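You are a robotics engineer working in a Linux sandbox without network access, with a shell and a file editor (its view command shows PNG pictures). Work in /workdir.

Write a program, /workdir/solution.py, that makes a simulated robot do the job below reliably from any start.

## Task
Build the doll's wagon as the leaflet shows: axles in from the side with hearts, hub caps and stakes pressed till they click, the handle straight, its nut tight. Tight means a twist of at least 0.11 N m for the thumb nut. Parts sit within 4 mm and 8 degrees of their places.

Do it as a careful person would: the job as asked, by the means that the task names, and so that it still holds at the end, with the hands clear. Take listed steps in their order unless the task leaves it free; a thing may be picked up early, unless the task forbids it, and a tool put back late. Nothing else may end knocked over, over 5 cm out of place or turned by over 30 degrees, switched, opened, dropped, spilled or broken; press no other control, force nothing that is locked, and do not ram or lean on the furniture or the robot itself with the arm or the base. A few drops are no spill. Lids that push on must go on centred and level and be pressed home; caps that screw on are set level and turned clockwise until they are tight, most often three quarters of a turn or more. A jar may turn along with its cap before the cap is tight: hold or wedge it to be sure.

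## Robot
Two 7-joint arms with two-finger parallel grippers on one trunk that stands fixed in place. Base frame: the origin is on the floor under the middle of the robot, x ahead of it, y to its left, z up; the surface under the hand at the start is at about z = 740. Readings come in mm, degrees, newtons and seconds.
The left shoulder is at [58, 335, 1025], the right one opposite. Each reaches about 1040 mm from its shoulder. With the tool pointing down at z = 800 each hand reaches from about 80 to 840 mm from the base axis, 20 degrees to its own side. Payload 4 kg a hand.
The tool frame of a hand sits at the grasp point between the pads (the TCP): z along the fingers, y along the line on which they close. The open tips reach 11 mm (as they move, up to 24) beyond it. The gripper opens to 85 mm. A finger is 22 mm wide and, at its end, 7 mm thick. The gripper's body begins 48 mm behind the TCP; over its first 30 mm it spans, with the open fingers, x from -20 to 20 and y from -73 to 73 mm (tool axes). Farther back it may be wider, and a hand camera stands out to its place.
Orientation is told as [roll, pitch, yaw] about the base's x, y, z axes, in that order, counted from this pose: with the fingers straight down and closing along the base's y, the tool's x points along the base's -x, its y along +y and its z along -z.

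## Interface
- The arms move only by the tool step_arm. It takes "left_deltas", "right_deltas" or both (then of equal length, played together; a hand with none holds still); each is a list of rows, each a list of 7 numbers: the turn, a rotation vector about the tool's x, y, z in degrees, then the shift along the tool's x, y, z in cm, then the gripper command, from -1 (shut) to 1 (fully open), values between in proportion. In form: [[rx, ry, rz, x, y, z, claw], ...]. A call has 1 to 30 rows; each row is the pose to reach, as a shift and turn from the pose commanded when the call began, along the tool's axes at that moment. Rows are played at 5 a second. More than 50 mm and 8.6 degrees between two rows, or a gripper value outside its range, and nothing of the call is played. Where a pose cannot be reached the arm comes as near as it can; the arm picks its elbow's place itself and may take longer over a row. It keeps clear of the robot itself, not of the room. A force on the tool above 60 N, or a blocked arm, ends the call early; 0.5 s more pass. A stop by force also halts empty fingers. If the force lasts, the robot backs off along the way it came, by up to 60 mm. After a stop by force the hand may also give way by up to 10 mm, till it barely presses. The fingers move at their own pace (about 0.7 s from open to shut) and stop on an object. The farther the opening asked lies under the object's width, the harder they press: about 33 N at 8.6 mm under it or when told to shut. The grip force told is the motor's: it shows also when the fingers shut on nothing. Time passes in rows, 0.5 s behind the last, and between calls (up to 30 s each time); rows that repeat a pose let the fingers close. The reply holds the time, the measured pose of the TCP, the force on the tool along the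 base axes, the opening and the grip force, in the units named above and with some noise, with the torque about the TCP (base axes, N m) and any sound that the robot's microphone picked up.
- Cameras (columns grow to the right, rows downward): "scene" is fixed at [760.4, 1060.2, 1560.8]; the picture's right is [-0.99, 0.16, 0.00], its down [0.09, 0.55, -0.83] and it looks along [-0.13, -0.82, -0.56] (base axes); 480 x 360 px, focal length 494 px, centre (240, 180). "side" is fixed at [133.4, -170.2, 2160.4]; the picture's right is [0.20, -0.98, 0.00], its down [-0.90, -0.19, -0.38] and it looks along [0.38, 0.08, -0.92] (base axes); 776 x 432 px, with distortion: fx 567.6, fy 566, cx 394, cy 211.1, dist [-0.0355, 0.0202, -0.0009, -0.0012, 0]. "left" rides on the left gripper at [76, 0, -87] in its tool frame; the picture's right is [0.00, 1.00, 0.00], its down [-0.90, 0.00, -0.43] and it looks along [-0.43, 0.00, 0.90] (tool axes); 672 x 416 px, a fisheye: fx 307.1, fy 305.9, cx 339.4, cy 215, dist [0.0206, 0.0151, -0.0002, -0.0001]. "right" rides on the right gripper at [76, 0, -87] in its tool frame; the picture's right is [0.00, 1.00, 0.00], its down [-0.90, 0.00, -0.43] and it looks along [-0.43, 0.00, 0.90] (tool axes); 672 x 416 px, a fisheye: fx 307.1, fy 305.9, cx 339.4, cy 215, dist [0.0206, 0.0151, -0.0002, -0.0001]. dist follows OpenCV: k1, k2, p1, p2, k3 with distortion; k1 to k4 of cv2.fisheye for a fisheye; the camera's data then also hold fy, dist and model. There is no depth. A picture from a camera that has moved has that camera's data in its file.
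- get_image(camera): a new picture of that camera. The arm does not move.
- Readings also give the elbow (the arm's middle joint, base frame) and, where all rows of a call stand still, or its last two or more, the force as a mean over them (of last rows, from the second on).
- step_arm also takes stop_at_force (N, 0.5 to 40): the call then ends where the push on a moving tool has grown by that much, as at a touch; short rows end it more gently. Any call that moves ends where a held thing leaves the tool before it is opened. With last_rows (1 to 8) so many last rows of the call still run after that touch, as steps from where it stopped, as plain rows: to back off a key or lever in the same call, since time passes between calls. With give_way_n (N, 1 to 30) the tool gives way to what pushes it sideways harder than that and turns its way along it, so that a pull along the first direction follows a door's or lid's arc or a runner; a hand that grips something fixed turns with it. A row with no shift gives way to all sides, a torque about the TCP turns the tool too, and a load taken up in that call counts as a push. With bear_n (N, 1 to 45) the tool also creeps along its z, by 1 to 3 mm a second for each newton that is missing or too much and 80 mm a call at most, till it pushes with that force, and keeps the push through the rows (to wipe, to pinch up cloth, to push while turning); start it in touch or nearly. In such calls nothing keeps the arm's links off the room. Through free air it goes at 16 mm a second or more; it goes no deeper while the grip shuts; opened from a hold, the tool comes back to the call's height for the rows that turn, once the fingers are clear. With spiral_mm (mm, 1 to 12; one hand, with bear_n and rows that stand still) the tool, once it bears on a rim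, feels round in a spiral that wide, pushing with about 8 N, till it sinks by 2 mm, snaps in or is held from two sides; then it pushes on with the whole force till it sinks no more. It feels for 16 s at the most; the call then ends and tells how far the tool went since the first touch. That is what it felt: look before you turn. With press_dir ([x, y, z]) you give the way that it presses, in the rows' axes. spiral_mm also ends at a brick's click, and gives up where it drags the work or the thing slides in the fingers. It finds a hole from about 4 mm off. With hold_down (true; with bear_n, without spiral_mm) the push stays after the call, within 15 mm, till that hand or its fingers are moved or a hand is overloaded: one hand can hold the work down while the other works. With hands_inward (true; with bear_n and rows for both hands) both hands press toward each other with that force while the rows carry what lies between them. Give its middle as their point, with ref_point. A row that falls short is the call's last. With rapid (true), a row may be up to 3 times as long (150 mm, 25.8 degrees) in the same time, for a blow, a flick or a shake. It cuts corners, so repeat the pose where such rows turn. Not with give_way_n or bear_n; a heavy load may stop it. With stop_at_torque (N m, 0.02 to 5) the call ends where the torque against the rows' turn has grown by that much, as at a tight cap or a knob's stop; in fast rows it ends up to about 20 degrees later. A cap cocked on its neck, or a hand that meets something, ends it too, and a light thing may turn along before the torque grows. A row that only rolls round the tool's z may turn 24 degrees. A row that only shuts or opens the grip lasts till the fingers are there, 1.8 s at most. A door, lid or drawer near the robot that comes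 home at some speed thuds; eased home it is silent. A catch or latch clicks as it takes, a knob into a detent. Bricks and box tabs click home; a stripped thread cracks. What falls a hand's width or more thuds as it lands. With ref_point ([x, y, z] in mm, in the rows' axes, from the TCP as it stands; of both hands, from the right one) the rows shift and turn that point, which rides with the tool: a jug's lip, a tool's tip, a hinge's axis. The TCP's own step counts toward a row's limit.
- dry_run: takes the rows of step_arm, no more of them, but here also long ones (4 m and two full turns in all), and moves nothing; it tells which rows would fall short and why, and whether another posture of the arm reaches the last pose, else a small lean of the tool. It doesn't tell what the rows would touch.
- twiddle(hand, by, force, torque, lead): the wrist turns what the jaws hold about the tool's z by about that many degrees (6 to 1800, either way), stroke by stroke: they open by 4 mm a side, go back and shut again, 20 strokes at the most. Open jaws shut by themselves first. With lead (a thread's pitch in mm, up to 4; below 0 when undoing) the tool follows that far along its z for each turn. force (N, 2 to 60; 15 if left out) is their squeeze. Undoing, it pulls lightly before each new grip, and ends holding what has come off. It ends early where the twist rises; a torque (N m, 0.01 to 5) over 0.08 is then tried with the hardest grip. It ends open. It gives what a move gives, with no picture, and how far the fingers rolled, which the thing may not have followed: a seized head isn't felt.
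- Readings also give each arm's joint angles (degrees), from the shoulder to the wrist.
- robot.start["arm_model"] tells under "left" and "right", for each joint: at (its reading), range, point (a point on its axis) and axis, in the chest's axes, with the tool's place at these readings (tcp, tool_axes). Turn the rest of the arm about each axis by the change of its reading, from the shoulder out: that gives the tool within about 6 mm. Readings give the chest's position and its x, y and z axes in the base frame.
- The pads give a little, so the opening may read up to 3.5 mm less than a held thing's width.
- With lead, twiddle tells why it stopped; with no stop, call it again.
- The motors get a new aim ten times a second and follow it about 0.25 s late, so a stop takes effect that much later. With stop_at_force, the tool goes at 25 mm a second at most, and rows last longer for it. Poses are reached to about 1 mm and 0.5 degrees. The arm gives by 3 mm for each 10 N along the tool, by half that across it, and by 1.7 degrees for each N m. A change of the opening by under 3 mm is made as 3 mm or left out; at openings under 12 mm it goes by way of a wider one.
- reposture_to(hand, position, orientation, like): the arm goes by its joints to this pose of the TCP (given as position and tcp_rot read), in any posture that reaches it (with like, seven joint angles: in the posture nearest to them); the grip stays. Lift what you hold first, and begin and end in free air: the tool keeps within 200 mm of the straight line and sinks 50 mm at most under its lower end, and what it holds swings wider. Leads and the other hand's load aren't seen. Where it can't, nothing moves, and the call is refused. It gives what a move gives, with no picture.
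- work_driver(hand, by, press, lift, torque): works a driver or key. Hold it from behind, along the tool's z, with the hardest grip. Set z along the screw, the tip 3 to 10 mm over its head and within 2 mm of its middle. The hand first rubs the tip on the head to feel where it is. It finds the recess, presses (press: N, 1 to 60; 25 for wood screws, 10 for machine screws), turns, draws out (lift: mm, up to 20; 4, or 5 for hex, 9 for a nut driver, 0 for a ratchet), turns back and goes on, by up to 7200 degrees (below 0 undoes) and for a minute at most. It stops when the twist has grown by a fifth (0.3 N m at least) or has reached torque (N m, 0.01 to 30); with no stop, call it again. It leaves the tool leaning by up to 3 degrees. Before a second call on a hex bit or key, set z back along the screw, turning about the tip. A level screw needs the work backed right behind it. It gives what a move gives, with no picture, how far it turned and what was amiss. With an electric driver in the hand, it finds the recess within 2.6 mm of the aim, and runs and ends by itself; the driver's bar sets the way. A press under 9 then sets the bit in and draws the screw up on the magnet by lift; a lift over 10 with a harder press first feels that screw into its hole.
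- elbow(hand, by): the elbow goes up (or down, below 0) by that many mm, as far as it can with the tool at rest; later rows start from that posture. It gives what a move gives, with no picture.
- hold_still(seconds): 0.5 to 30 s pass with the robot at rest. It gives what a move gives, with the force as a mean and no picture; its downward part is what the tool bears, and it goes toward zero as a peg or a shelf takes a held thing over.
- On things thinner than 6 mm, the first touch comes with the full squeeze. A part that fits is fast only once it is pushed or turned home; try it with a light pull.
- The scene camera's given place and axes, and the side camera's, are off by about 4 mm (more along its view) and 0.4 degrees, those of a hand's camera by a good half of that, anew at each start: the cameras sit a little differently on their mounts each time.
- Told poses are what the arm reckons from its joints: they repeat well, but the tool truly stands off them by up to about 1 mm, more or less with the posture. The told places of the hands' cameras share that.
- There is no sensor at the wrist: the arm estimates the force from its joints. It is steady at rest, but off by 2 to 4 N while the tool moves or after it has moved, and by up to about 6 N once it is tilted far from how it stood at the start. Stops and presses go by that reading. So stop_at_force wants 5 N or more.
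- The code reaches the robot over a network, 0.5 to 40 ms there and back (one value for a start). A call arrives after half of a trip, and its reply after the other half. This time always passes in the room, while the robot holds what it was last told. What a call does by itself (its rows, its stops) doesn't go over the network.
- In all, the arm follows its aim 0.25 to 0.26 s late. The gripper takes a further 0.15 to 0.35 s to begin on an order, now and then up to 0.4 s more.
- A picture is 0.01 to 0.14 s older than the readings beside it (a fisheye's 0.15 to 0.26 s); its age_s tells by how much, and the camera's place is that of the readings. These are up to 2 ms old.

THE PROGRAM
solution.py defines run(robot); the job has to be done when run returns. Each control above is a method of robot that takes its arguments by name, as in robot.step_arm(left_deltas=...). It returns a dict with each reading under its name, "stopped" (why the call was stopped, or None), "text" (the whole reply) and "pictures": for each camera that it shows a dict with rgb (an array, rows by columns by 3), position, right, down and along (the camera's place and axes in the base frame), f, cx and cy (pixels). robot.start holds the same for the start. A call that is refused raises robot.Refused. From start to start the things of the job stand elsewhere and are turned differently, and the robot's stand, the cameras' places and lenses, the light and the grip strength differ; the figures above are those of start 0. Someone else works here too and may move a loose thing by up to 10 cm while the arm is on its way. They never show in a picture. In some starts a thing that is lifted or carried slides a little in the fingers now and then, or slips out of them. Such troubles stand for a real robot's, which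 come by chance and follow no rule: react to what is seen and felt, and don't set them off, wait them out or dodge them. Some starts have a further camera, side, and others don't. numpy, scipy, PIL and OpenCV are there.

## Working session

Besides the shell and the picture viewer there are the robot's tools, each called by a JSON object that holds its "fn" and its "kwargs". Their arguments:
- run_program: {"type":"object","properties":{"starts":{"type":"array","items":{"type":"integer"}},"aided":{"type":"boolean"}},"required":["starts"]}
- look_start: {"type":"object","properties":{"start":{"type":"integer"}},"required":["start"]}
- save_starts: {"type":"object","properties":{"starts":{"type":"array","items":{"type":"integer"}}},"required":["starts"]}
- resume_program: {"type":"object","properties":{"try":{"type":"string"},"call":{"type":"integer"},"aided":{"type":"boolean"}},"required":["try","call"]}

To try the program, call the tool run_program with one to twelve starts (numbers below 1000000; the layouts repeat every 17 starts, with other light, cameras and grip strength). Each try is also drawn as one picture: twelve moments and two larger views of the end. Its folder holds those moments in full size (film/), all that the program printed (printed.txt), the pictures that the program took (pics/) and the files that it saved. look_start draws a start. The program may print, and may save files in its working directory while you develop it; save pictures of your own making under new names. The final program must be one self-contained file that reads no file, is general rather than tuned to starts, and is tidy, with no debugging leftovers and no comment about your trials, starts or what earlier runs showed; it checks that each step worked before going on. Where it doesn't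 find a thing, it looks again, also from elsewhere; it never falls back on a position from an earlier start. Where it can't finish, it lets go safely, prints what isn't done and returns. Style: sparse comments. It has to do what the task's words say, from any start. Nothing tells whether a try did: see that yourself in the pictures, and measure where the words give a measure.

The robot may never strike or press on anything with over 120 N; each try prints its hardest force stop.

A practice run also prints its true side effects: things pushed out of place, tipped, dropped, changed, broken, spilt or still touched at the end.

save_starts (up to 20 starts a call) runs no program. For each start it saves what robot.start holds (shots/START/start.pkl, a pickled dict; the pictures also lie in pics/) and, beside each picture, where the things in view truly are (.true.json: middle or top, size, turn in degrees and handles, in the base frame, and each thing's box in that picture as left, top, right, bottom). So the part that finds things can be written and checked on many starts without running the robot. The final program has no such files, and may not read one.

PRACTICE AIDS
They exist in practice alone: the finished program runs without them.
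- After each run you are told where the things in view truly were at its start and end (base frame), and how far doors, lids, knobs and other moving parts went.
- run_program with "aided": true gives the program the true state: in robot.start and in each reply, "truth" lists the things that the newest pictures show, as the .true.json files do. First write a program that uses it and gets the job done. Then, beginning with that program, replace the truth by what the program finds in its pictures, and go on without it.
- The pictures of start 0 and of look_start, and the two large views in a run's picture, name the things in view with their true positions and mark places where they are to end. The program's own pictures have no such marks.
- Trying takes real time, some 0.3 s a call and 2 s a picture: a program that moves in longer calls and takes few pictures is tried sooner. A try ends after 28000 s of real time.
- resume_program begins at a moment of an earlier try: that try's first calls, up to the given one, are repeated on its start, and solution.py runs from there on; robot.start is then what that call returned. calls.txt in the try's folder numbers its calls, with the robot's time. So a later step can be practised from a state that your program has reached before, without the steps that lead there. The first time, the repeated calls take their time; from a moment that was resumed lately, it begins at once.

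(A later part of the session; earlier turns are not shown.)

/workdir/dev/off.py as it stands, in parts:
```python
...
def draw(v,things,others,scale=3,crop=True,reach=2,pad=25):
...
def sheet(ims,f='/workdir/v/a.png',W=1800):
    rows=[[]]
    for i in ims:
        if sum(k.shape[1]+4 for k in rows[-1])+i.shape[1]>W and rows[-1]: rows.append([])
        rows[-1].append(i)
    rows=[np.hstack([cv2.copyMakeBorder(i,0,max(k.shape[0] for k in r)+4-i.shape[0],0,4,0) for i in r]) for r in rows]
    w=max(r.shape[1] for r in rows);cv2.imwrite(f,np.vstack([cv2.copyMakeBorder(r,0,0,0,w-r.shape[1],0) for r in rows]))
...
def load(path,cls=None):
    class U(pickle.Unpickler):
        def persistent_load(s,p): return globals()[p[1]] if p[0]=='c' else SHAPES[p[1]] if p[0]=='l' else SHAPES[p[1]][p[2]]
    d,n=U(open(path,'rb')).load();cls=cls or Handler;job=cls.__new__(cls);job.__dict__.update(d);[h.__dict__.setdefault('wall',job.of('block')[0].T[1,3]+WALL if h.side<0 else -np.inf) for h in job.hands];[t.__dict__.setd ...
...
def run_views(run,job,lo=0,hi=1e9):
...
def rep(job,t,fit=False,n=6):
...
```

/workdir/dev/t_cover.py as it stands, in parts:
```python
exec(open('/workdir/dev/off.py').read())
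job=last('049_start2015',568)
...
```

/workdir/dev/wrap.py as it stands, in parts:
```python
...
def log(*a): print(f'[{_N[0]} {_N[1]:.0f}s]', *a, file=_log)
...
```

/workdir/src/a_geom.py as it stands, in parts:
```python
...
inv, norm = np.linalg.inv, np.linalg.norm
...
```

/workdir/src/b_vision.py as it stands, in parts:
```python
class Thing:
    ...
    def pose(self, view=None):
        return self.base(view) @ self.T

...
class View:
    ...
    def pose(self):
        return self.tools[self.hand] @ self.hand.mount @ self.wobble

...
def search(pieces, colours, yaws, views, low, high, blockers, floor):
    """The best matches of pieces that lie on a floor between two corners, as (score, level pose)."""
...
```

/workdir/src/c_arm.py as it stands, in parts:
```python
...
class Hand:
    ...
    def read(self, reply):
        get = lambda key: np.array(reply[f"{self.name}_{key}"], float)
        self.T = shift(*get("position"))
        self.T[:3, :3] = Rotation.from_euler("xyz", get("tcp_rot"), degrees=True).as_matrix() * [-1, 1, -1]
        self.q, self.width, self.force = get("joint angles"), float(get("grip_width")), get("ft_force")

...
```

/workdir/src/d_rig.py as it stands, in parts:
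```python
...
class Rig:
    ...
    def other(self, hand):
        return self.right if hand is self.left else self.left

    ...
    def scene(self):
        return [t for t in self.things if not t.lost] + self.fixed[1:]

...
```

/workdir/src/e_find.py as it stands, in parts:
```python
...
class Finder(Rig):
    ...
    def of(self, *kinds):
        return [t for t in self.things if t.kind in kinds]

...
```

```bash
cd /workdir; sed -n 272,300p src/g_build.py; cat dev/wrap.py dev/y1.py dev/y3.py dev/y6.py; cat lg tr mk; ls runs | tail -30
```

```text
        right.busy = True
        self.reach(right, body, bolster(x), STILL)
        right.opening, way, depth = 50, body.pose()[:3, 1], -inv(axle.T)[2, 3] - 38
        self.insert(left, axle, body.pose() @ bore(x, HEART_SIDE + depth), way, depth + 4, depth - 30)
        depth += (left.aim @ axle.T - body.pose() @ bore(x, HEART_SIDE + depth))[:3, 3] @ way
        pinched = (inv(body.pose()) @ left.aim @ inv(left.held))[1, 3] - HEART_SIDE
        for stroke in [(100 - depth) / 2] * 2:
            start = body.pose() @ bore(x, HEART_SIDE + pinched - stroke) @ left.held
            self.grip(left, 20)
            self.settle(left, start)
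            self.grip(left, 0)
            self.line(left, shift(*way * stroke) @ start, 2.5, stop_at_force=10)
            depth += (left.aim - start)[:3, 3] @ way
        axle.move_to(body)
        wheel.move_to(body)
        self.let_go(left)
        axle.T, wheel.T = bore(x, HEART_SIDE - 14 + SHAFT), bore(x, HEART_SIDE - 7) @ shift(-1.5)
        self.push_home(left, x, SHAFT - 14 - depth)
        self.lift(left, 60)
        left.busy = False
        self.let_go(right)
        self.see_body(right)
        for part in (axle, wheel):
            self.confirm(part, [self.overview])

    def behind(self, hand, x, gap):
        """The tool's pose with the shut fingers that far from the head of an axle that is home."""
        return self.body.pose() @ buffer(x, HEART_SIDE - 37 - gap, hand.side)



# ================= development wrapper
import sys, pickle, time, traceback, os, glob
np.set_printoptions(precision=1, suppress=True, linewidth=200)
_log = open('log.txt', 'w', buffering=1)
_N = [0, 0.0, 0]
def log(*a): print(f'[{_N[0]} {_N[1]:.0f}s]', *a, file=_log)
def _show(T): return f'{T[:3,3]} z{(T[:3,2]*57.3)} x{(T[:3,0]*57.3)}'
_call = Rig.call
def _logged(self, control, **k):
    _N[0] += 1
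    try: r = _call(self, control, **k)
    except Exception as e:
        log('   REFUSED', control, e); raise
    if control != 'get_image':
        _N[1] = r['time']
        n = k.get('hand') or ('left' if 'left_deltas' in k else 'right' if 'right_deltas' in k else None)
        if n:
            h = self.left if n == 'left' else self.right
            extra = {a: np.round(b, 2).tolist() if not isinstance(b, str) else b for a, b in k.items() if a not in ('hand', 'position', 'orientation', 'like') and 'deltas' not in a}
            known = set(self.__dict__.setdefault('_keys', list(r)))
            more = {a: b for a, b in r.items() if a not in known and 'joints allow' not in a and 'mean force' not in a}
            log('   ', control[:5], n[0], len(k.get(n + '_deltas', ())), h.T[:3, 3], 'w', round(h.width, 1), 'F', h.force, 'q', h.q.round().astype(int), extra or '', more or '', r['stopped'] or '')
    elif 'truth' in r: _truth[:] = r['truth']['things'] if isinstance(r['truth'], dict) else r['truth']
    self.reply = r
    return r
Rig.call = _logged
def _draw(v, things, others):
    U = []
    for t in things:
        P, out, tg, found, idx = v.edges(t, others, 2)
        uv = v.project(put(t.pose(v), P)); U.append(np.c_[uv, found & (abs(tg - (uv * out).sum(1)) < 1.3)])
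    U = np.vstack(U); im = cv2.resize(np.clip(v.rgb[..., ::-1] * 190, 0, 255).astype(np.uint8), None, fx=2, fy=2, interpolation=cv2.INTER_CUBIC)
    for x, y, ok in U: cv2.circle(im, (int((x + .5) * 32 - 8), int((y + .5) * 32 - 8)), 14, (0, 255, 0) if ok else (255, 0, 255), -1, cv2.LINE_AA, 4)
    return im[::-1, ::-1]
def _on(t): return getattr(t.on, 'name', getattr(t.on, 'kind', '-'))
_match, _check, _recognise = Finder.match, Finder.check, Finder.recognise
_last = [0, None]
def _m(self, thing, views, *a, **k):
    r = _match(self, thing, views, *a, **k); _last[:] = r[0], thing.T; _scores.append((*r, thing.T)); del _scores[1:-2]
    return r
_in_hand = Builder.in_hand
def _ih(self, thing, views, target):
    B, C, e = thing.T, target.middle(), _err(self, thing); _scores.clear()
    try: _in_hand(self, thing, views, target)
    finally:
        _shot(self, thing, views, thing.T); (q0, s0, T0), (q1, s1, T1) = _scores[0], _scores[-2]
        log(f'fit#{_N[2]} in_hand', thing.kind, len(views), 'SLID' if s1 - s0 >= 9 else 'snug', 'final', (thing.T - B)[:3, 3], f'q={q0:.2f}/{q1:.2f} gain {s1 - s0:.0f} snug', (T0 - B)[:3, 3], 'slid', (T1 - B)[:3, 3], round(turn_of(T1 @ inv(B))[1], 1), 'was', e.split(' tilt')[0], 'now', _err(self, thing))
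_scores = []
Builder.in_hand = _ih
def _shot(self, thing, views, T):
    _N[2] += 1; os.makedirs('fits', exist_ok=True); keep, thing.T = thing.T, T
    for i, v in enumerate(views[:2]): cv2.imwrite(f'fits/{_N[2]:03d}_{i}.jpg', _draw(v, [thing], self.scene()))
    thing.T = keep
def _c(self, thing, views, *a, **k):
    B = thing.T; r = _check(self, thing, views, *a, **k); T = _last[1]; _shot(self, thing, views, T)
    log(f'fit#{_N[2]}', sys._getframe(1).f_code.co_name, thing.kind, 'on', _on(thing), f'q={_last[0]:.2f}', 'ok' if r else 'FAIL', 'moved', put(T, thing.centre) - put(B, thing.centre), turn_of(T @ inv(B)), _err(self, thing))
    return r
def _r(self, thing, views, *a, **k):
    B = thing.middle(); r = _recognise(self, thing, views, *a, **k)
    if views: _shot(self, thing, views, thing.T)
    log(f'fit#{_N[2]}', 'recognise', thing.kind, 'ok' if r else 'FAIL', 'propped' * bool(thing.propped), 'moved', thing.middle() - B, 'at', thing.middle(), _err(self, thing))
    return r
_doubt = Finder.doubt
def _d(self, thing, views):
    B = thing.T; r = _doubt(self, thing, views); T = _last[1]; _shot(self, thing, views, T)
    log(f'fit#{_N[2]}', 'doubt', thing.kind, f'q={_last[0]:.2f}', 'FAIL' if r else 'ok', 'moved', put(T, thing.centre) - put(B, thing.centre), turn_of(T @ inv(B)), _err(self, thing))
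    return r
Finder.match, Finder.check, Finder.recognise, Finder.doubt = _m, _c, _r, _d
_NAMES = {'stake': 'corner stake', 'body': 'doll wagon body', 'cap': 'hub cap', 'long rail': 'long side rail', 'short rail': 'short end rail', 'axle': 'wagon axle', 'handle': 'wagon handle', 'wheel': 'wagon wheel', 'nut': 'thumb nut'}
_truth = []
def _err(job, thing):
    c = [t for t in _truth if t['name'] == _NAMES.get(thing.kind)]
    if not c: return ''
    t = min(c, key=lambda t: norm(t['centre'] - thing.middle()))
    return f"true-{(t['centre'] - thing.middle()).round().astype(int)}" + (f" yaw{wrap(t['yaw'] - heading(thing.pose()[:3, 0])):.1f}" if thing.kind in ('body', *FLATS) else '') + f" tilt{t['tilt']}"
def mark(job, name):
    d = {k: v for k, v in job.__dict__.items() if k not in ('robot', 'reply')}; d['overview'] = None
    log('MARK', name, 'real', round(time.time() - _t0), 'cpu', round(time.process_time()))
    class P(pickle.Pickler):
        def persistent_id(s, o):
            if isinstance(o, Solid):
                for k, v in SHAPES.items():
                    if o in v: return ('s', k, v.index(o))
                return None
            if isinstance(o, type) and o in (Thing, Hand, Solid): return ('c', o.__name__)
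            if isinstance(o, list):
                for k, v in SHAPES.items():
                    if o is v: return ('l', k)
        def reducer_override(s, o):
            if type(o) in (Thing, Hand, Solid): return object.__new__, (type(o),), o.__dict__
            return NotImplemented
    with open(f'mark_{name}.pkl', 'wb') as f: P(f).dump((d, _N))
def restore(job, robot, path):
    class U(pickle.Unpickler):
        def persistent_load(s, p): return globals()[p[1]] if p[0] == 'c' else SHAPES[p[1]] if p[0] == 'l' else SHAPES[p[1]][p[2]]
    d, n = U(open(path, 'rb')).load(); job.__dict__.update(d); job.robot = robot; _N[:] = n
    for h in job.hands: h.__dict__.setdefault('wall', job.middle + WALL if h.side < 0 else -np.inf)
    for h in job.hands: h.aim = getattr(h, 'aim', h.T)
    for t in job.things: t.__dict__.setdefault('misses', [])
    return job
_t0 = time.time()
def guarded(f):
    def run(robot):
        try: f(robot)
        except Exception: print(traceback.format_exc()[-500:]);log(traceback.format_exc())
    return run
def resume(robot,run,name,cls=None):
    cls=cls or Builder
    return restore(cls.__new__(cls),robot,glob.glob(f'/workdir/runs/{run}*/mark_{name}.pkl')[0])
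import hashlib
_vf=open('views.pkl','wb');_vinit=View.__init__
def _vlogged(self,hand,picture,hands):
    _vinit(self,hand,picture,hands)
    pickle.dump(dict(n=_N[0],hand=hand.name,pic={k:v for k,v in picture.items() if k!='rgb'},jpg=cv2.imencode('.jpg',np.asarray(picture['rgb']),[cv2.IMWRITE_JPEG_QUALITY,96,cv2.IMWRITE_JPEG_SAMPLING_FACTOR,cv2.IMWRITE_JPEG_SAMPLING_FACTOR_444])[1],hands={h.name:(h.T,h.q,h.width,h.mount,h.tint) for h in hands}),_vf);_vf.flush()
View.__init__=_vlogged
_tinit = Trouble.__init__
def _tlogged(self, *a):
    _tinit(self, *a); log('TROUBLE', *a, [f'{f.name}:{f.lineno}' for f in traceback.extract_stack()[-6:-1]])
Trouble.__init__ = _tlogged
def _traced(cls, name):
    f = getattr(cls, name)
    def g(self, *a, **k):
        log('>', name, *[getattr(x, 'name', getattr(x, 'kind', '')) for x in a], *[x.middle() for x in a if isinstance(x, Thing)],
            *[f'slant {angle(x.T[:3,2],Z):.0f} at {x.T[:3,3]} open {x.opening:.0f} pen {x.penalty:.1f}' for x in a if isinstance(x, Grip)])
        return f(self, *a, **k)
    setattr(cls, name, g)
for _n in ('take', 'set_down', 'locate', 'tidy_up', 'insert', 'push_home', 'press', 'screw', 'present'): _traced(Builder, _n)
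_steps, _count, LIMIT = Builder.steps, [0], [99, None]
class Halt(BaseException): pass
def _marked(self):
    for x in _steps(self):
        if sys._getframe(1).f_code.co_name == '<lambda>':
            _count[0] += 1; mark(self, f'{_N[0]}'); log('STEP', x[0])
            if x[0] == LIMIT[1] or self.__dict__.get('troubles', 0) > LIMIT[0]: raise Halt(x[0])
        yield x
Builder.steps = _marked
_tidy = Builder.tidy_up
def _tidied(self):
    self.troubles = self.__dict__.get('troubles', 0) + 1
    if self.troubles > LIMIT[0]: raise Halt('troubles')
    _tidy(self)
Builder.tidy_up = _tidied
_attempt = Builder.attempt
def _att(action, *a):
    t = _attempt(action, *a)
    if t and not isinstance(t, Trouble): s = ''.join(traceback.format_exception(t)); log('TROUBLE EXC', s); print(s[-400:])
    return t
Builder.attempt = staticmethod(_att)
def verdict(job):
    seen = {}
    for h in job.hands:
        try: job.attempt(job.see_body, h)
        except Exception: continue
        for t in _truth: seen[t['name'], tuple(t['centre'])] = t
    body = next((t for t in seen.values() if 'body' in t['name']), None)
    if body:
        B = inv(level(*body['centre'][:2], body['yaw'], body['centre'][2]) @ shift(-36, 0, 28))
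        for t in sorted(seen.values(), key=lambda t: t['name']): log('END', t['name'], put(B, t['centre']), round(wrap(t['yaw'] - body['yaw'])), t['tilt'])
def full(robot, job=None):
    try:
        if job is None:
            job = Builder(robot); job.survey(); mark(job, 'survey')
            for h in job.hands: D = inv(MOUNT) @ h.mount; log('mount', h.name, D[:3, 3], turn_of(D))
            job.choose_places(); log({k: (P[:2, 3], round(heading(P[:3, 0]))) for k, P in job.places.items()})
        job.build(); print('left:', [x[0] for x in _steps(job)][:2], round(_N[1])); verdict(job)
    except Halt as e: print('halt', e, round(_N[1]))
LIMIT[:] = 12, None
run = guarded(full)
LIMIT[:] = 12, 'rear rail'
@guarded
def run(robot):
    job = resume(robot, '059_start2055', '1263')
    t = job.loose('long rail')[0]; t.T = shift(443, -142, 960); job.locate(t); full(robot, job)
LIMIT[:] = 6, None
_play = Rig.play; _rng = [None]
def _dropping(self, paths, **k):
    f = sys._getframe(1); names = []
    while f and len(names) < 4: names.append(f.f_code.co_name); f = f.f_back
    (hand, poses), *rest = paths.items()
    if not rest and self.load(hand) and hand.claw == -1 and (names[0] == 'travel' or 'lift' in names) and _rng[0].random() < 0.065:
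        i = int(_rng[0].integers(1, len(poses) + 1)); _play(self, {hand: poses[:i]})
        kind = [t.kind for t in self.load(hand)]; log('INJ drop', kind, hand.T[:3, 3]); print('INJ', *kind, _N[0])
        hand.claw = float(np.clip((hand.width + 14) / 42.5 - 1, -1, 1))
        _play(self, {hand: (poses[i:i + 2] + [hand.aim] * 0 or [hand.aim])}); self.grip(hand, hand.width + 14)
        self.lose(hand); self.troubles = 0
        raise Trouble('injected')
    return _play(self, paths, **k)
Rig.play = _dropping
def go(robot):
    _rng[0] = np.random.default_rng(int(robot.start['pictures']['left']['rgb'].sum())); full(robot)
run = guarded(go)
#!/bin/bash
# lg run [pattern]: compact log
f=$(ls -d /workdir/runs/$1* | head -1)/log.txt
sed -e 's/ q \[[^]]*\]//' -e 's/  */ /g' -e "s/{'stopped in row[^}]*}//" -e 's/the force on the tool changed by as much as was asked.*/FORCE/' $f | grep -E "${2:-.}" | cut -c1-${3:-170}
#!/bin/bash
# tr run from to : trace between call numbers
./lg $1 'fit#|TROUBLE|> |FORCE|STEP|INJ|left the' 999 | awk -v a=$2 -v b=$3 '{n=substr($1,2)+0} n>=a && n<=b' | grep -v "${SKIP:-doubt.*ok}" | sed -e "s/\['.*'\([a-z_]*:[0-9]*\)', '\([a-z_]*:[0-9]*\)'\]/\1 \2/; s/^\[\([0-9]*\) [0-9]*s\]/\1/; s/{'stop_at_force': \([0-9]*\)}/f\1/; s/stopped in//; s/(.* hand): //" | cut -c1-${W:-150} | head -${H:-40}
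#!/bin/bash
cd /workdir; rm -f /tmp/mk_*.txt
echo "$@" | tr ' ' '\n' | OMP_NUM_THREADS=1 xargs -P2 -I{} sh -c 'timeout 270 python3 -u dev/mock.py {} > /tmp/mk_{}.txt 2>&1'
for a in "$@"; do grep -v -E "^=====|HANDS 3" /tmp/mk_$a.txt | cut -c1-${W:-260} | uniq -c | sed 's/^ *1 //' | head -${H:-9}; done
055_start2044
055_start2045
055_start2046
056_start2043
057_start2041
057_start2043
057_start2047
057_start2048
057_start2049
057_start2050
057_start2051
057_start2052
058_start2052
059_start2053
059_start2054
059_start2055
059_start2056
059_start2057
059_start2058
059_start2059
059_start2060
060_start2055
061_start2061
061_start2062
061_start2063
061_start2064
061_start2065
061_start2066
061_start2067
061_start2068
```

```bash
cd /workdir; python3 - <<'E'
import glob,re
for f in sorted(glob.glob('runs/0[456]*/log.txt')):
    L=open(f).read().split('\n')
    for i,l in enumerate(L):
        if 'in_hand axle' in l:
            # next step with stop_at_force 5 before next '>' 
            for j in range(i+1,min(i+14,len(L))):
                if '> ' in L[j] or 'fit#' in L[j]: break
                if "'stop_at_force': 5" in L[j]:
                    if 'changed by' in L[j]:
                        print(f.split('/')[1]); 
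                        for k in (j-1,j,j+1): print('   ',re.sub(r' q \[[^]]*\]','',re.sub(' +',' ',L[k]))[:190])
                    break
E
```

```text
041_start8
    [123 257s] step_ l 6 [449.5 133.1 809.1] w 5.8 F [ 1.7 -0.3 0.6] 
    [124 261s] step_ l 17 [477.8 142.7 807.2] w 5.8 F [ 0.9 0. -0.1] {'stop_at_force': 5} {'stopped in row 17 (left hand)': "the force on the tool changed by as much as was asked; the commanded 
    [125 264s] step_ l 10 [472.3 141.7 810.2] w 5.8 F [1.3 1.9 0.3] 
043_start1
    [245 446s] step_ l 5 [405.4 310.8 801.7] w 5.8 F [ 0.8 -0.3 0.7] 
    [246 450s] step_ l 17 [433.1 316.3 800. ] w 5.8 F [ 1.1 -1.6 0.4] {'stop_at_force': 5} {'stopped in row 17 (left hand)': "the force on the tool changed by as much as was asked; the commanded
    [247 453s] step_ l 9 [432.9 316.6 806.6] w 5.8 F [-0.2 -0.4 -1.1] 
043_start2
    [127 255s] step_ l 6 [461.2 223.1 802.4] w 5.6 F [-1. 1.8 -0.1] 
    [128 259s] step_ l 17 [489.6 223.3 801. ] w 5.6 F [-2.1 2.2 -0.9] {'stop_at_force': 5} {'stopped in row 16 (left hand)': "the force on the tool changed by as much as was asked; the commanded
    [129 261s] step_ l 9 [488.5 222.7 808.2] w 5.6 F [-2. 1.1 -1.5] 
043_start7
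    [158 312s] step_ l 6 [349.7 178. 801.6] w 5.7 F [ 0.2 -0.8 0.7] 
    [159 316s] step_ l 17 [374.5 165.5 799.8] w 5.7 F [-0.1 -1.7 0.3] {'stop_at_force': 5} {'stopped in row 16 (left hand)': "the force on the tool changed by as much as was asked; the commanded
    [160 318s] step_ l 9 [374.5 165.7 806.3] w 5.7 F [ 0.8 -0.1 0.5] 
043_start8
    [122 247s] step_ l 6 [689.6 228.5 805.8] w 5.8 F [ 0.3 -1.2 0.1] 
    [123 251s] step_ l 17 [661.1 218.2 803.5] w 5.8 F [ 1.3 0. -1.5] {'stop_at_force': 5} {'stopped in row 17 (left hand)': "the force on the tool changed by as much as was asked; the commanded 
    [124 254s] step_ l 9 [662. 219. 810.] w 5.8 F [-1.1 -1.1 -0.3] 
044_start2
    [209 479s] step_ l 6 [523.7 213.5 805.7] w 5.6 F [-3.1 0.2 -0.2] 
    [210 481s] step_ l 17 [533.7 213.6 806.2] w 5.6 F [-3.5 0.4 0.3] {'stop_at_force': 5} {'stopped in row 7 (left hand)': "the force on the tool changed by as much as was asked; the commanded p
    [211 484s] step_ l 9 [532. 213.7 814.5] w 5.6 F [-1.6 0.2 -0.3] 
045_start15
    [324 603s] step_ l 6 [680.9 395.7 801.6] w 5.7 F [0.2 0.1 0.4] 
    [325 606s] step_ l 17 [660.9 402.2 800. ] w 5.7 F [-0.2 -1.6 1.1] {'stop_at_force': 5} {'stopped in row 13 (left hand)': "the force on the tool changed by as much as was asked; the commanded
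    [326 608s] step_ l 9 [660.9 402.1 806.2] w 5.7 F [ 0.2 -0.4 -0.8] 
045_start5
    [155 314s] step_ l 6 [652.9 224.8 804.1] w 5.6 F [0.8 0.9 2.1] 
    [156 318s] step_ l 17 [622.4 221.7 801.7] w 5.6 F [ 2.4 0.3 -0.3] {'stop_at_force': 5} {'stopped in row 17 (left hand)': "the force on the tool changed by as much as was asked; the commanded
    [157 321s] step_ l 9 [623.6 222. 808.7] w 5.6 F [ 0.7 1.3 -1.3] 
047_start2006
    [232 465s] step_ l 6 [555.8 265.9 800.8] w 5.6 F [-0.2 1. 1.7] 
    [233 469s] step_ l 17 [531.5 259.4 798.9] w 5.6 F [-0.2 -0.9 2.5] {'stop_at_force': 5} {'stopped in row 15 (left hand)': "the force on the tool changed by as much as was asked; the commanded
    [234 471s] step_ l 9 [532. 259.4 808.7] w 5.6 F [-1.8 0.8 2.9] 
049_start2019
    [159 317s] step_ l 6 [597. 219.3 805.4] w 5.7 F [-0.5 0.1 -1.4] 
    [160 319s] step_ l 17 [583.6 210.8 803.6] w 5.7 F [ 1.2 -3.2 0.5] {'stop_at_force': 5} {'stopped in row 10 (left hand)': "the force on the tool changed by as much as was asked; the commanded
    [161 322s] step_ l 9 [584.6 211.8 811.1] w 5.7 F [ 0.2 -0.5 -0.5] 
051_start2025
    [157 278s] step_ l 5 [458.9 220.9 803. ] w 5.6 F [ 1.6 -2.2 1.1] 
    [158 282s] step_ l 17 [482.6 220.9 801.6] w 5.6 F [ 0.6 -1.4 -1.7] {'stop_at_force': 5} {'stopped in row 14 (left hand)': "the force on the tool changed by as much as was asked; the commande
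    [159 284s] step_ l 9 [482.1 220.4 808.4] w 5.6 F [ 1.9 -0.9 -1.1] 
061_start2064
    [177 341s] step_ l 6 [348.5 178.4 801.3] w 5.5 F [-0.5 0.1 0.5] 
    [178 344s] step_ l 17 [364.7 170. 799.9] w 5.5 F [ 0.6 0.6 -2.6] {'stop_at_force': 5} {'stopped in row 12 (left hand)': "the force on the tool changed by as much as was asked; the commanded 
    [179 346s] step_ l 9 [364.8 170.4 806.8] w 5.5 F [ 0. 0.1 -1.3] 
061_start2065
    [385 769s] step_ l 5 [448.6 137.4 809.4] w 6.1 F [ 0.1 1.5 -0.3] 
    [386 771s] step_ l 17 [458.4 141.1 809.3] w 6.1 F [ 0.4 0.1 -0.6] {'stop_at_force': 5} {'stopped in row 7 (left hand)': "the force on the tool changed by as much as was asked; the commanded 
    [387 773s] step_ l 9 [455.3 139.9 816.1] w 6.1 F [ 0.1 0.9 -0.4] 
```

```bash
cd /workdir; cat dev/off.py; ls runs/061_start2066/ | grep mark | tr '\n' ' '; H=40 W=170 ./tr 061_start2066 1640 1760
```

```text
import sys,pickle,json,glob,time,os,warnings
src=''.join(open(f).read() for f in sorted(glob.glob('/workdir/src/[a-y]_*.py')))
exec(compile(src,'lib','exec'))
np.set_printoptions(precision=2,suppress=True,linewidth=170)
class Rob: pass
def hands_of(start):
    r=Rob();r.start=pickle.load(open(f'/workdir/shots/{start}/start.pkl','rb'));return {n:Hand(r.start,n) for n in('left','right')},r
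def old_views(run,start):
    H,r=hands_of(start);V=[]
    for n in H: V.append(View(H[n],r.start['pictures'][n],H.values()));V[-1].tag='start'
    for l in pickle.load(open(f'/workdir/runs/{run}/log.pkl','rb')):
        for h in H.values():
            if h.name+'_position' in l['o']: h.read(l['o'])
        v=View(H[l['hand']],l['pic'],H.values());v.tag=l['tag'];V.append(v)
    return H,V
def truth(start):
    T={}
    for f in glob.glob(f'/workdir/shots/{start}/pics/*.true.json'):
        for t in json.load(open(f))['things']: T[t['name'],tuple(t['centre'])]=t
    return list(T.values())
def draw(v,things,others,scale=3,crop=True,reach=2,pad=25):
    im=cv2.resize(np.clip(v.rgb[...,::-1]*190,0,255).astype(np.uint8),None,fx=scale,fy=scale,interpolation=cv2.INTER_CUBIC);U=[]
    for t in things:
        P,out,tg,found,idx=v.edges(t,others,reach)
        uv=v.project(put(t.pose(v),P));U.append(uv)
        for u,n,g,f in zip(uv,out,tg,found):
            e=g-u@n;c=(0,255,0) if f and abs(e)<1.3 else (255,0,255)
            cv2.circle(im,tuple(((u+.5)*scale*16-8).astype(int)),16,c,-1,cv2.LINE_AA,4)
    U=np.vstack(U)
    if crop and len(U):
        a=np.maximum(U.min(0)-pad,0).astype(int)*scale;b=(U.max(0)+pad).astype(int)*scale;im=im[a[1]:b[1],a[0]:b[0]]
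    return im[::-1,::-1].copy()
def sheet(ims,f='/workdir/v/a.png',W=1800):
    rows=[[]]
    for i in ims:
        if sum(k.shape[1]+4 for k in rows[-1])+i.shape[1]>W and rows[-1]: rows.append([])
        rows[-1].append(i)
    rows=[np.hstack([cv2.copyMakeBorder(i,0,max(k.shape[0] for k in r)+4-i.shape[0],0,4,0) for i in r]) for r in rows]
    w=max(r.shape[1] for r in rows);cv2.imwrite(f,np.vstack([cv2.copyMakeBorder(r,0,0,0,w-r.shape[1],0) for r in rows]))
def pic_views(run,start):
    H,r=hands_of(start);V=[]
    for f in sorted(glob.glob(f'/workdir/runs/{run}/pics/*_left.json')+glob.glob(f'/workdir/runs/{run}/pics/*_right.json')):
        p=json.load(open(f));p['rgb']=cv2.imread(f[:-4]+'png')[...,::-1];h=H[f[:-5].split('_')[-1]]
        h.T=frame(p['position'],p['along'],p['right'])@inv(MOUNT);h.q=None;V.append(View(h,p,[h]))
    return H,V
def load(path,cls=None):
    class U(pickle.Unpickler):
        def persistent_load(s,p): return globals()[p[1]] if p[0]=='c' else SHAPES[p[1]] if p[0]=='l' else SHAPES[p[1]][p[2]]
    d,n=U(open(path,'rb')).load();cls=cls or Handler;job=cls.__new__(cls);job.__dict__.update(d);[h.__dict__.setdefault('wall',job.of('block')[0].T[1,3]+WALL if h.side<0 else -np.inf) for h in job.hands];[t.__dict__.setdefault('misses',[]) for t in job.things];return job
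def why(job,h,t,G,poses):
  for g in G:
    for P in poses:
      for T in (P@g.T,P@g.T@HOVER):
        q,s=h.posture(T);pc=h.pieces(T,g.opening,q)
        gaps={o.kind+str(i):round(separation(pc,o.pieces(),12),1) for i,o in enumerate(job.things+job.fixed+[TOP])}
        print(T[:3,3],None if q is None else q.round(),round(s,2),{k:float(v) for k,v in gaps.items() if v<12})
def run_views(run,job,lo=0,hi=1e9):
    d=glob.glob(f'/workdir/runs/{run}*')[0];f=open(d+'/views.pkl','rb');V=[]
    import hashlib
    pics={}
    for p in glob.glob(d+'/pics/*_left.png')+glob.glob(d+'/pics/*_right.png'):
        n=int(os.path.basename(p).split('_')[0])
        if lo-3<=n<=hi*1.2: im=np.ascontiguousarray(cv2.imread(p)[...,::-1]);pics[hashlib.md5(im.tobytes()).hexdigest()]=im
    while True:
        try: r=pickle.load(f)
        except EOFError: break
        if lo<=r['n']<=hi and ('jpg' in r or r['md5'] in pics):
            for h in job.hands: h.T,h.q,h.width,h.mount,h.tint=r['hands'][h.name]
            v=View(getattr(job,r['hand']),dict(r['pic'],rgb=cv2.imdecode(r['jpg'],1) if 'jpg' in r else pics[r['md5']]),job.hands);v.n=r['n'];V.append(v)
    return V
def last(run,n):
    m=max(int(os.path.basename(f)[5:-4]) for f in glob.glob(f'/workdir/runs/{run}/mark_[0-9]*.pkl') if int(os.path.basename(f)[5:-4])<=n)
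    return load(f'/workdir/runs/{run}/mark_{m}.pkl',Builder)
def rep(job,t,fit=False,n=6):
  for h in job.hands:
    rows=[]
    for g in grips(t.kind,t.pose(),fit):
        P=t.pose()@g.twin@g.stages()[0][1]
        q,s=h.posture(P,1)
        if s>=1: continue
        pc=h.pieces(P,g.opening,q)
        gaps={o.kind+str(i):round(separation(pc,o.pieces(),12),1) for i,o in enumerate(job.things+[TOP]) }
        gaps.update({'room%d'%i:round(separation(pc,[p],12),1) for i,p in enumerate(job.fixed[1].pieces())})
        gaps={k:float(v) for k,v in gaps.items() if v<1}
        rows.append((min(gaps.values(),default=1),round(g.penalty,1),g.width,g.opening,round(angle(P[:3,2],-Z)),round(heading(P[:3,2])),round(s,2),gaps))
    print(h.name,t.kind,t.middle(),t.pose()[:3,2],len(rows))
    for r in sorted(rows,key=lambda r:-r[0])[:n]: print('  ',r)
mark_1043.pkl mark_1099.pkl mark_1151.pkl mark_1200.pkl mark_1244.pkl mark_1306.pkl mark_1337.pkl mark_1357.pkl mark_1381.pkl mark_1426.pkl mark_1459.pkl mark_1493.pkl mark_1526.pkl mark_1559.pkl mark_1634.pkl mark_1694.pkl mark_1699.pkl mark_1702.pkl mark_1705.pkl mark_1708.pkl mark_1711.pkl mark_197.pkl mark_277.pkl mark_337.pkl mark_372.pkl mark_411.pkl mark_462.pkl mark_521.pkl mark_575.pkl mark_677.pkl mark_776.pkl mark_804.pkl mark_826.pkl mark_849.pkl mark_903.pkl mark_91.pkl mark_941.pkl mark_survey.pkl 1640 fit#238 see_body body on - q=0.87 ok moved [ 0.3 -0.5 -0. ] [-0. -0. -0.] 
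1640 fit#239 sits long rail on body q=0.98 ok moved [-0. -0.6 -0.3] [ 0. 0. -0.1] 
1640 fit#240 sits long rail on body q=0.99 ok moved [-0. -0.2 0.5] [-0.6 -0.1 0.1] 
1640 fit#241 sits short rail on body q=0.99 ok moved [-0.5 -0.2 -1.2] [-0.5 0.3 0.2] 
1640 fit#242 sits short rail on body q=0.93 ok moved [ 1. -0.1 -3.1] [ 2.6 -1.4 0.9] 
1640 > take right handle [ 677.3 -310. 744.5] slant 165 at [49. 0. 28.] open 36 pen 0.2
1645 fit#244 reach handle on - q=0.95 ok moved [ 0.2 -0.2 -0. ] [ 0. 0. -0.1] 
1650 > set_down right handle [ 677.9 -310.2 804.6]
1660 fit#245 leave handle on - q=0.88 ok moved [ 1.3 0.1 -0. ] [ 0. 0. -0.1] 
1660 > take left handle [ 311.3 -157.8 744.5] slant 180 at [ 2. -0. 25.9] open 36 pen 0.0
1666 fit#247 reach handle on - q=0.94 ok moved [-0.5 -0.5 -0. ] [0. 0. 0.] 
1671 > present left handle [ 310.7 -158.2 804.1]
1675 INJ drop ['handle'] [460.5 -72.6 933.5]
1677 TROUBLE injected travel:843 _dropping:2307
1677 > tidy_up
1684 fit#248 see_body body on - q=0.85 ok moved [-0. -0.2 -0. ] [-0. -0. -0.] 
1684 > locate handle [451.8 -27. 923.3]
1694 fit#250 recognise handle ok propped moved [ 6.2 -34.4 -153.9] at [457.9 -61.3 769.5] 
1694 STEP handle
1694 TROUBLE the wagon cannot be moved move_aside:1444 bring:1379
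1694 > tidy_up
1699 fit#251 see_body body on - q=0.85 ok moved [ 0.2 -0. -0. ] [-0. -0. -0.] 
1699 STEP handle
1699 TROUBLE the wagon cannot be moved move_aside:1444 bring:1379
1699 > tidy_up
1702 fit#252 see_body body on - q=0.85 ok moved [-0.1 0. -0. ] [-0. -0. 0.] 
1702 STEP handle
1702 TROUBLE the wagon cannot be moved move_aside:1444 bring:1379
1702 > tidy_up
1705 fit#253 see_body body on - q=0.85 ok moved [ 0. -0.1 -0. ] [-0. -0. -0.] 
1705 STEP handle
1705 TROUBLE the wagon cannot be moved move_aside:1444 bring:1379
1705 > tidy_up
1708 fit#254 see_body body on - q=0.83 ok moved [-0. 0. -0.] [-0. -0. -0.] 
1708 STEP handle
1708 TROUBLE the wagon cannot be moved move_aside:1444 bring:1379
1708 > tidy_up
1711 fit#255 see_body body on - q=0.86 ok moved [-0.2 0.2 -0. ] [-0. -0. 0.] 
1711 STEP handle
1711 TROUBLE the wagon cannot be moved move_aside:1444 bring:1379
```

```bash
cd /workdir; cat > /tmp/a.py <<'E'
exec(open('/workdir/dev/off.py').read())
job=load('/workdir/runs/061_start2066/mark_1699.pkl',Builder)
t=job.of('handle')[0]
print(inv(job.body.pose())@t.pose())
rep(job,t,False,8)
V=run_views('061_start2066',job,1690,1700)
sheet([draw(v,[t,job.body],job.scene(),2) for v in V])
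E
python3 /tmp/a.py
```

```text
[[ -0.12  -0.99  -0.02 114.56]
 [  0.88  -0.11   0.46   4.26]
 [ -0.46   0.04   0.89 -23.39]
 [  0.     0.     0.     1.  ]]
left handle [457.9  -61.33 769.45] [-0.46  0.06  0.89] 338
   (-1.6, 2.1, 48, 55, 53, -4, np.float64(0.98), {'cap16': -1.6})
   (-1.7, 2.0, 48, 55, 45, -4, np.float64(0.49), {'wheel3': 0.5, 'cap16': -1.7})
   (-1.9, 1.5, 48, 55, 15, -4, np.float64(0.55), {'wheel3': -0.4, 'cap16': -1.9})
   (-1.9, 1.5, 48, 55, 15, -4, np.float64(0.55), {'wheel3': -0.4, 'cap16': -1.9})
   (-2.1, 2.4, 22, 73.03703703703704, 53, -54, np.float64(0.95), {'wheel3': -2.1})
   (-2.1, 1.8, 48, 55, 35, -4, 0.33, {'wheel3': -2.1, 'cap16': -1.8})
   (-2.4, 1.6, 48, 55, 25, -4, np.float64(0.47), {'wheel3': -2.4, 'cap16': -1.9})
   (-3.2, 1.4, 22, 29, 45, -4, np.float64(0.21), {'body1': -3.2, 'wheel3': -2.9})
right handle [457.9  -61.33 769.45] [-0.46  0.06  0.89] 336
   (-0.3, 2.5, 22, 73.03703703703704, 60, -54, np.float64(0.02), {'wheel3': -0.3})
   (-1.5, 2.2, 48, 55, 60, -4, np.float64(0.79), {'cap16': -1.5})
   (-1.6, 2.1, 48, 55, 53, -4, np.float64(0.97), {'cap16': -1.6})
   (-1.9, 1.5, 48, 55, 15, -4, np.float64(0.74), {'wheel3': -0.4, 'cap16': -1.9})
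   (-1.9, 1.5, 48, 55, 15, -4, np.float64(0.74), {'wheel3': -0.4, 'cap16': -1.9})
   (-2.1, 2.4, 22, 73.03703703703704, 53, -54, 0.0, {'wheel3': -2.1})
   (-2.1, 1.8, 48, 55, 35, -4, np.float64(0.67), {'wheel3': -2.1, 'cap16': -1.8})
   (-2.4, 1.6, 48, 55, 25, -4, np.float64(0.51), {'wheel3': -2.4, 'cap16': -1.9})
```

View /workdir/v/a.png

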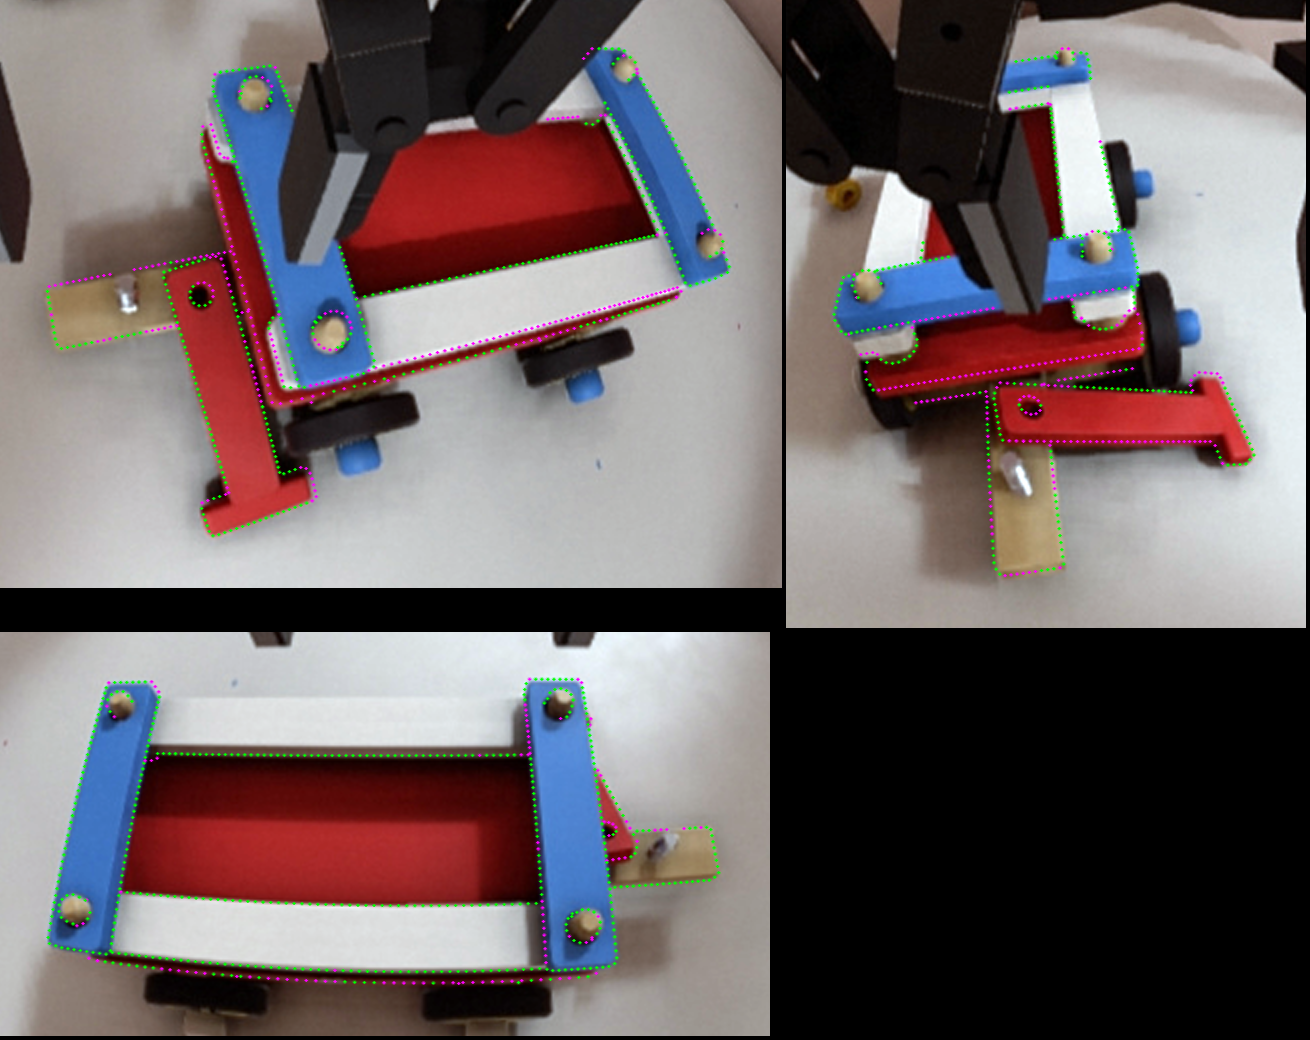

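```bash
cd /workdir; python3 - <<'E'
import glob,re,collections
C=collections.Counter();N=0;other=collections.Counter()
for f in sorted(glob.glob('runs/0[3456]*/log.txt')):
    t=open(f).read()
    if 'INJ' in t: continue
    N+=1;held={}
    for l in t.split('\n'):
        m=re.search(r'> take (\w+) ([a-z ]+?) +\[',l)
        if m: held[m[1]]=m[2]
        m=re.search(r'TROUBLE something slipped from the (\w+)',l)
        if m: C[held.get(m[1])]+=1
        elif 'TROUBLE' in l and f>'runs/046': other[re.sub(r'\[.*','',l.split('TROUBLE')[1]).strip()[:60]]+=1
print(N,C);print(other.most_common())
E
```

```text
132 Counter({'stake': 15, 'short rail': 11, 'handle': 6, 'wheel': 5, 'axle': 4, 'long rail': 4, 'body': 4, 'cap': 2, 'nut': 1})
[('the stake cannot be taken', 7), ('the fingers missed the long rail', 7), ('the long rail is nowhere to be seen', 6), ('the body is not where it was', 5), ('the fingers met something at the long rail', 5), ('the fingers missed the short rail', 5), ('the cap cannot be taken', 4), ('the wagon is not where it was', 4), ('the fingers missed the stake', 3), ('the short rail is not where it was', 3), ('the stake is not where it was', 3), ('the wheel is not where it was', 3), ('the fingers missed the handle', 3), ('the body is nowhere to be seen', 3), ('the fingers missed the body', 3), ('the handle is not where it was', 3), ('the long rail is not where it was', 3), ('a move was refused: it found no way there; nothing moved', 2), ('the fingers missed the cap', 2), ('stopped on the way: stopped in row 16 (right hand): the arm ', 1), ('the axle does not go in', 1), ('the wheel is not at its place', 1), ('stopped on the way: stopped in row 8 (right hand): the arm w', 1), ('the fingers missed the nut', 1), ('the cap is not where it was', 1), ('the fingers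 met something at the handle', 1)]
```

```bash
cd /workdir; grep -H "nowhere to be seen" runs/0[456]*/log.txt | grep confirm | sed -e 's/\/log.txt//' | cut -c1-170 | awk '{print $1,$5,$6}' | uniq -c | head -30; echo; grep -c "> locate" runs/05[79]*/log.txt | tr '\n' ' '; grep -H "sits.*FAIL" runs/0[45]*/log.txt | awk '{print $5,$6}' | sort | uniq -c
```

```text
      1 runs/042_start0:[1168 long rail
      1 runs/042_start0:[1253 long rail
      1 runs/061_start2063:[1319 wheel is
      1 runs/061_start2063:[1533 wheel is
      1 runs/061_start2063:[1757 wheel is

runs/057_start2041/log.txt:2 runs/057_start2043/log.txt:5 runs/057_start2047/log.txt:5 runs/057_start2048/log.txt:5 runs/057_start2049/log.txt:6 runs/057_start2050/log.txt:5 runs/057_start2051/log.txt:3 runs/057_start2052/log.txt:7 runs/059_start2053/log.txt:3 runs/059_start2054/log.txt:4 runs/059_start2055/log.txt:9 runs/059_start2056/log.txt:4 runs/059_start2057/log.txt:2 runs/059_start2058/log.txt:1 runs/059_start2059/log.txt:3 runs/059_start2060/log.txt:1       3 axle on
      1 handle on
      4 long rail
      2 short rail
      7 stake on
      3 wheel on
```

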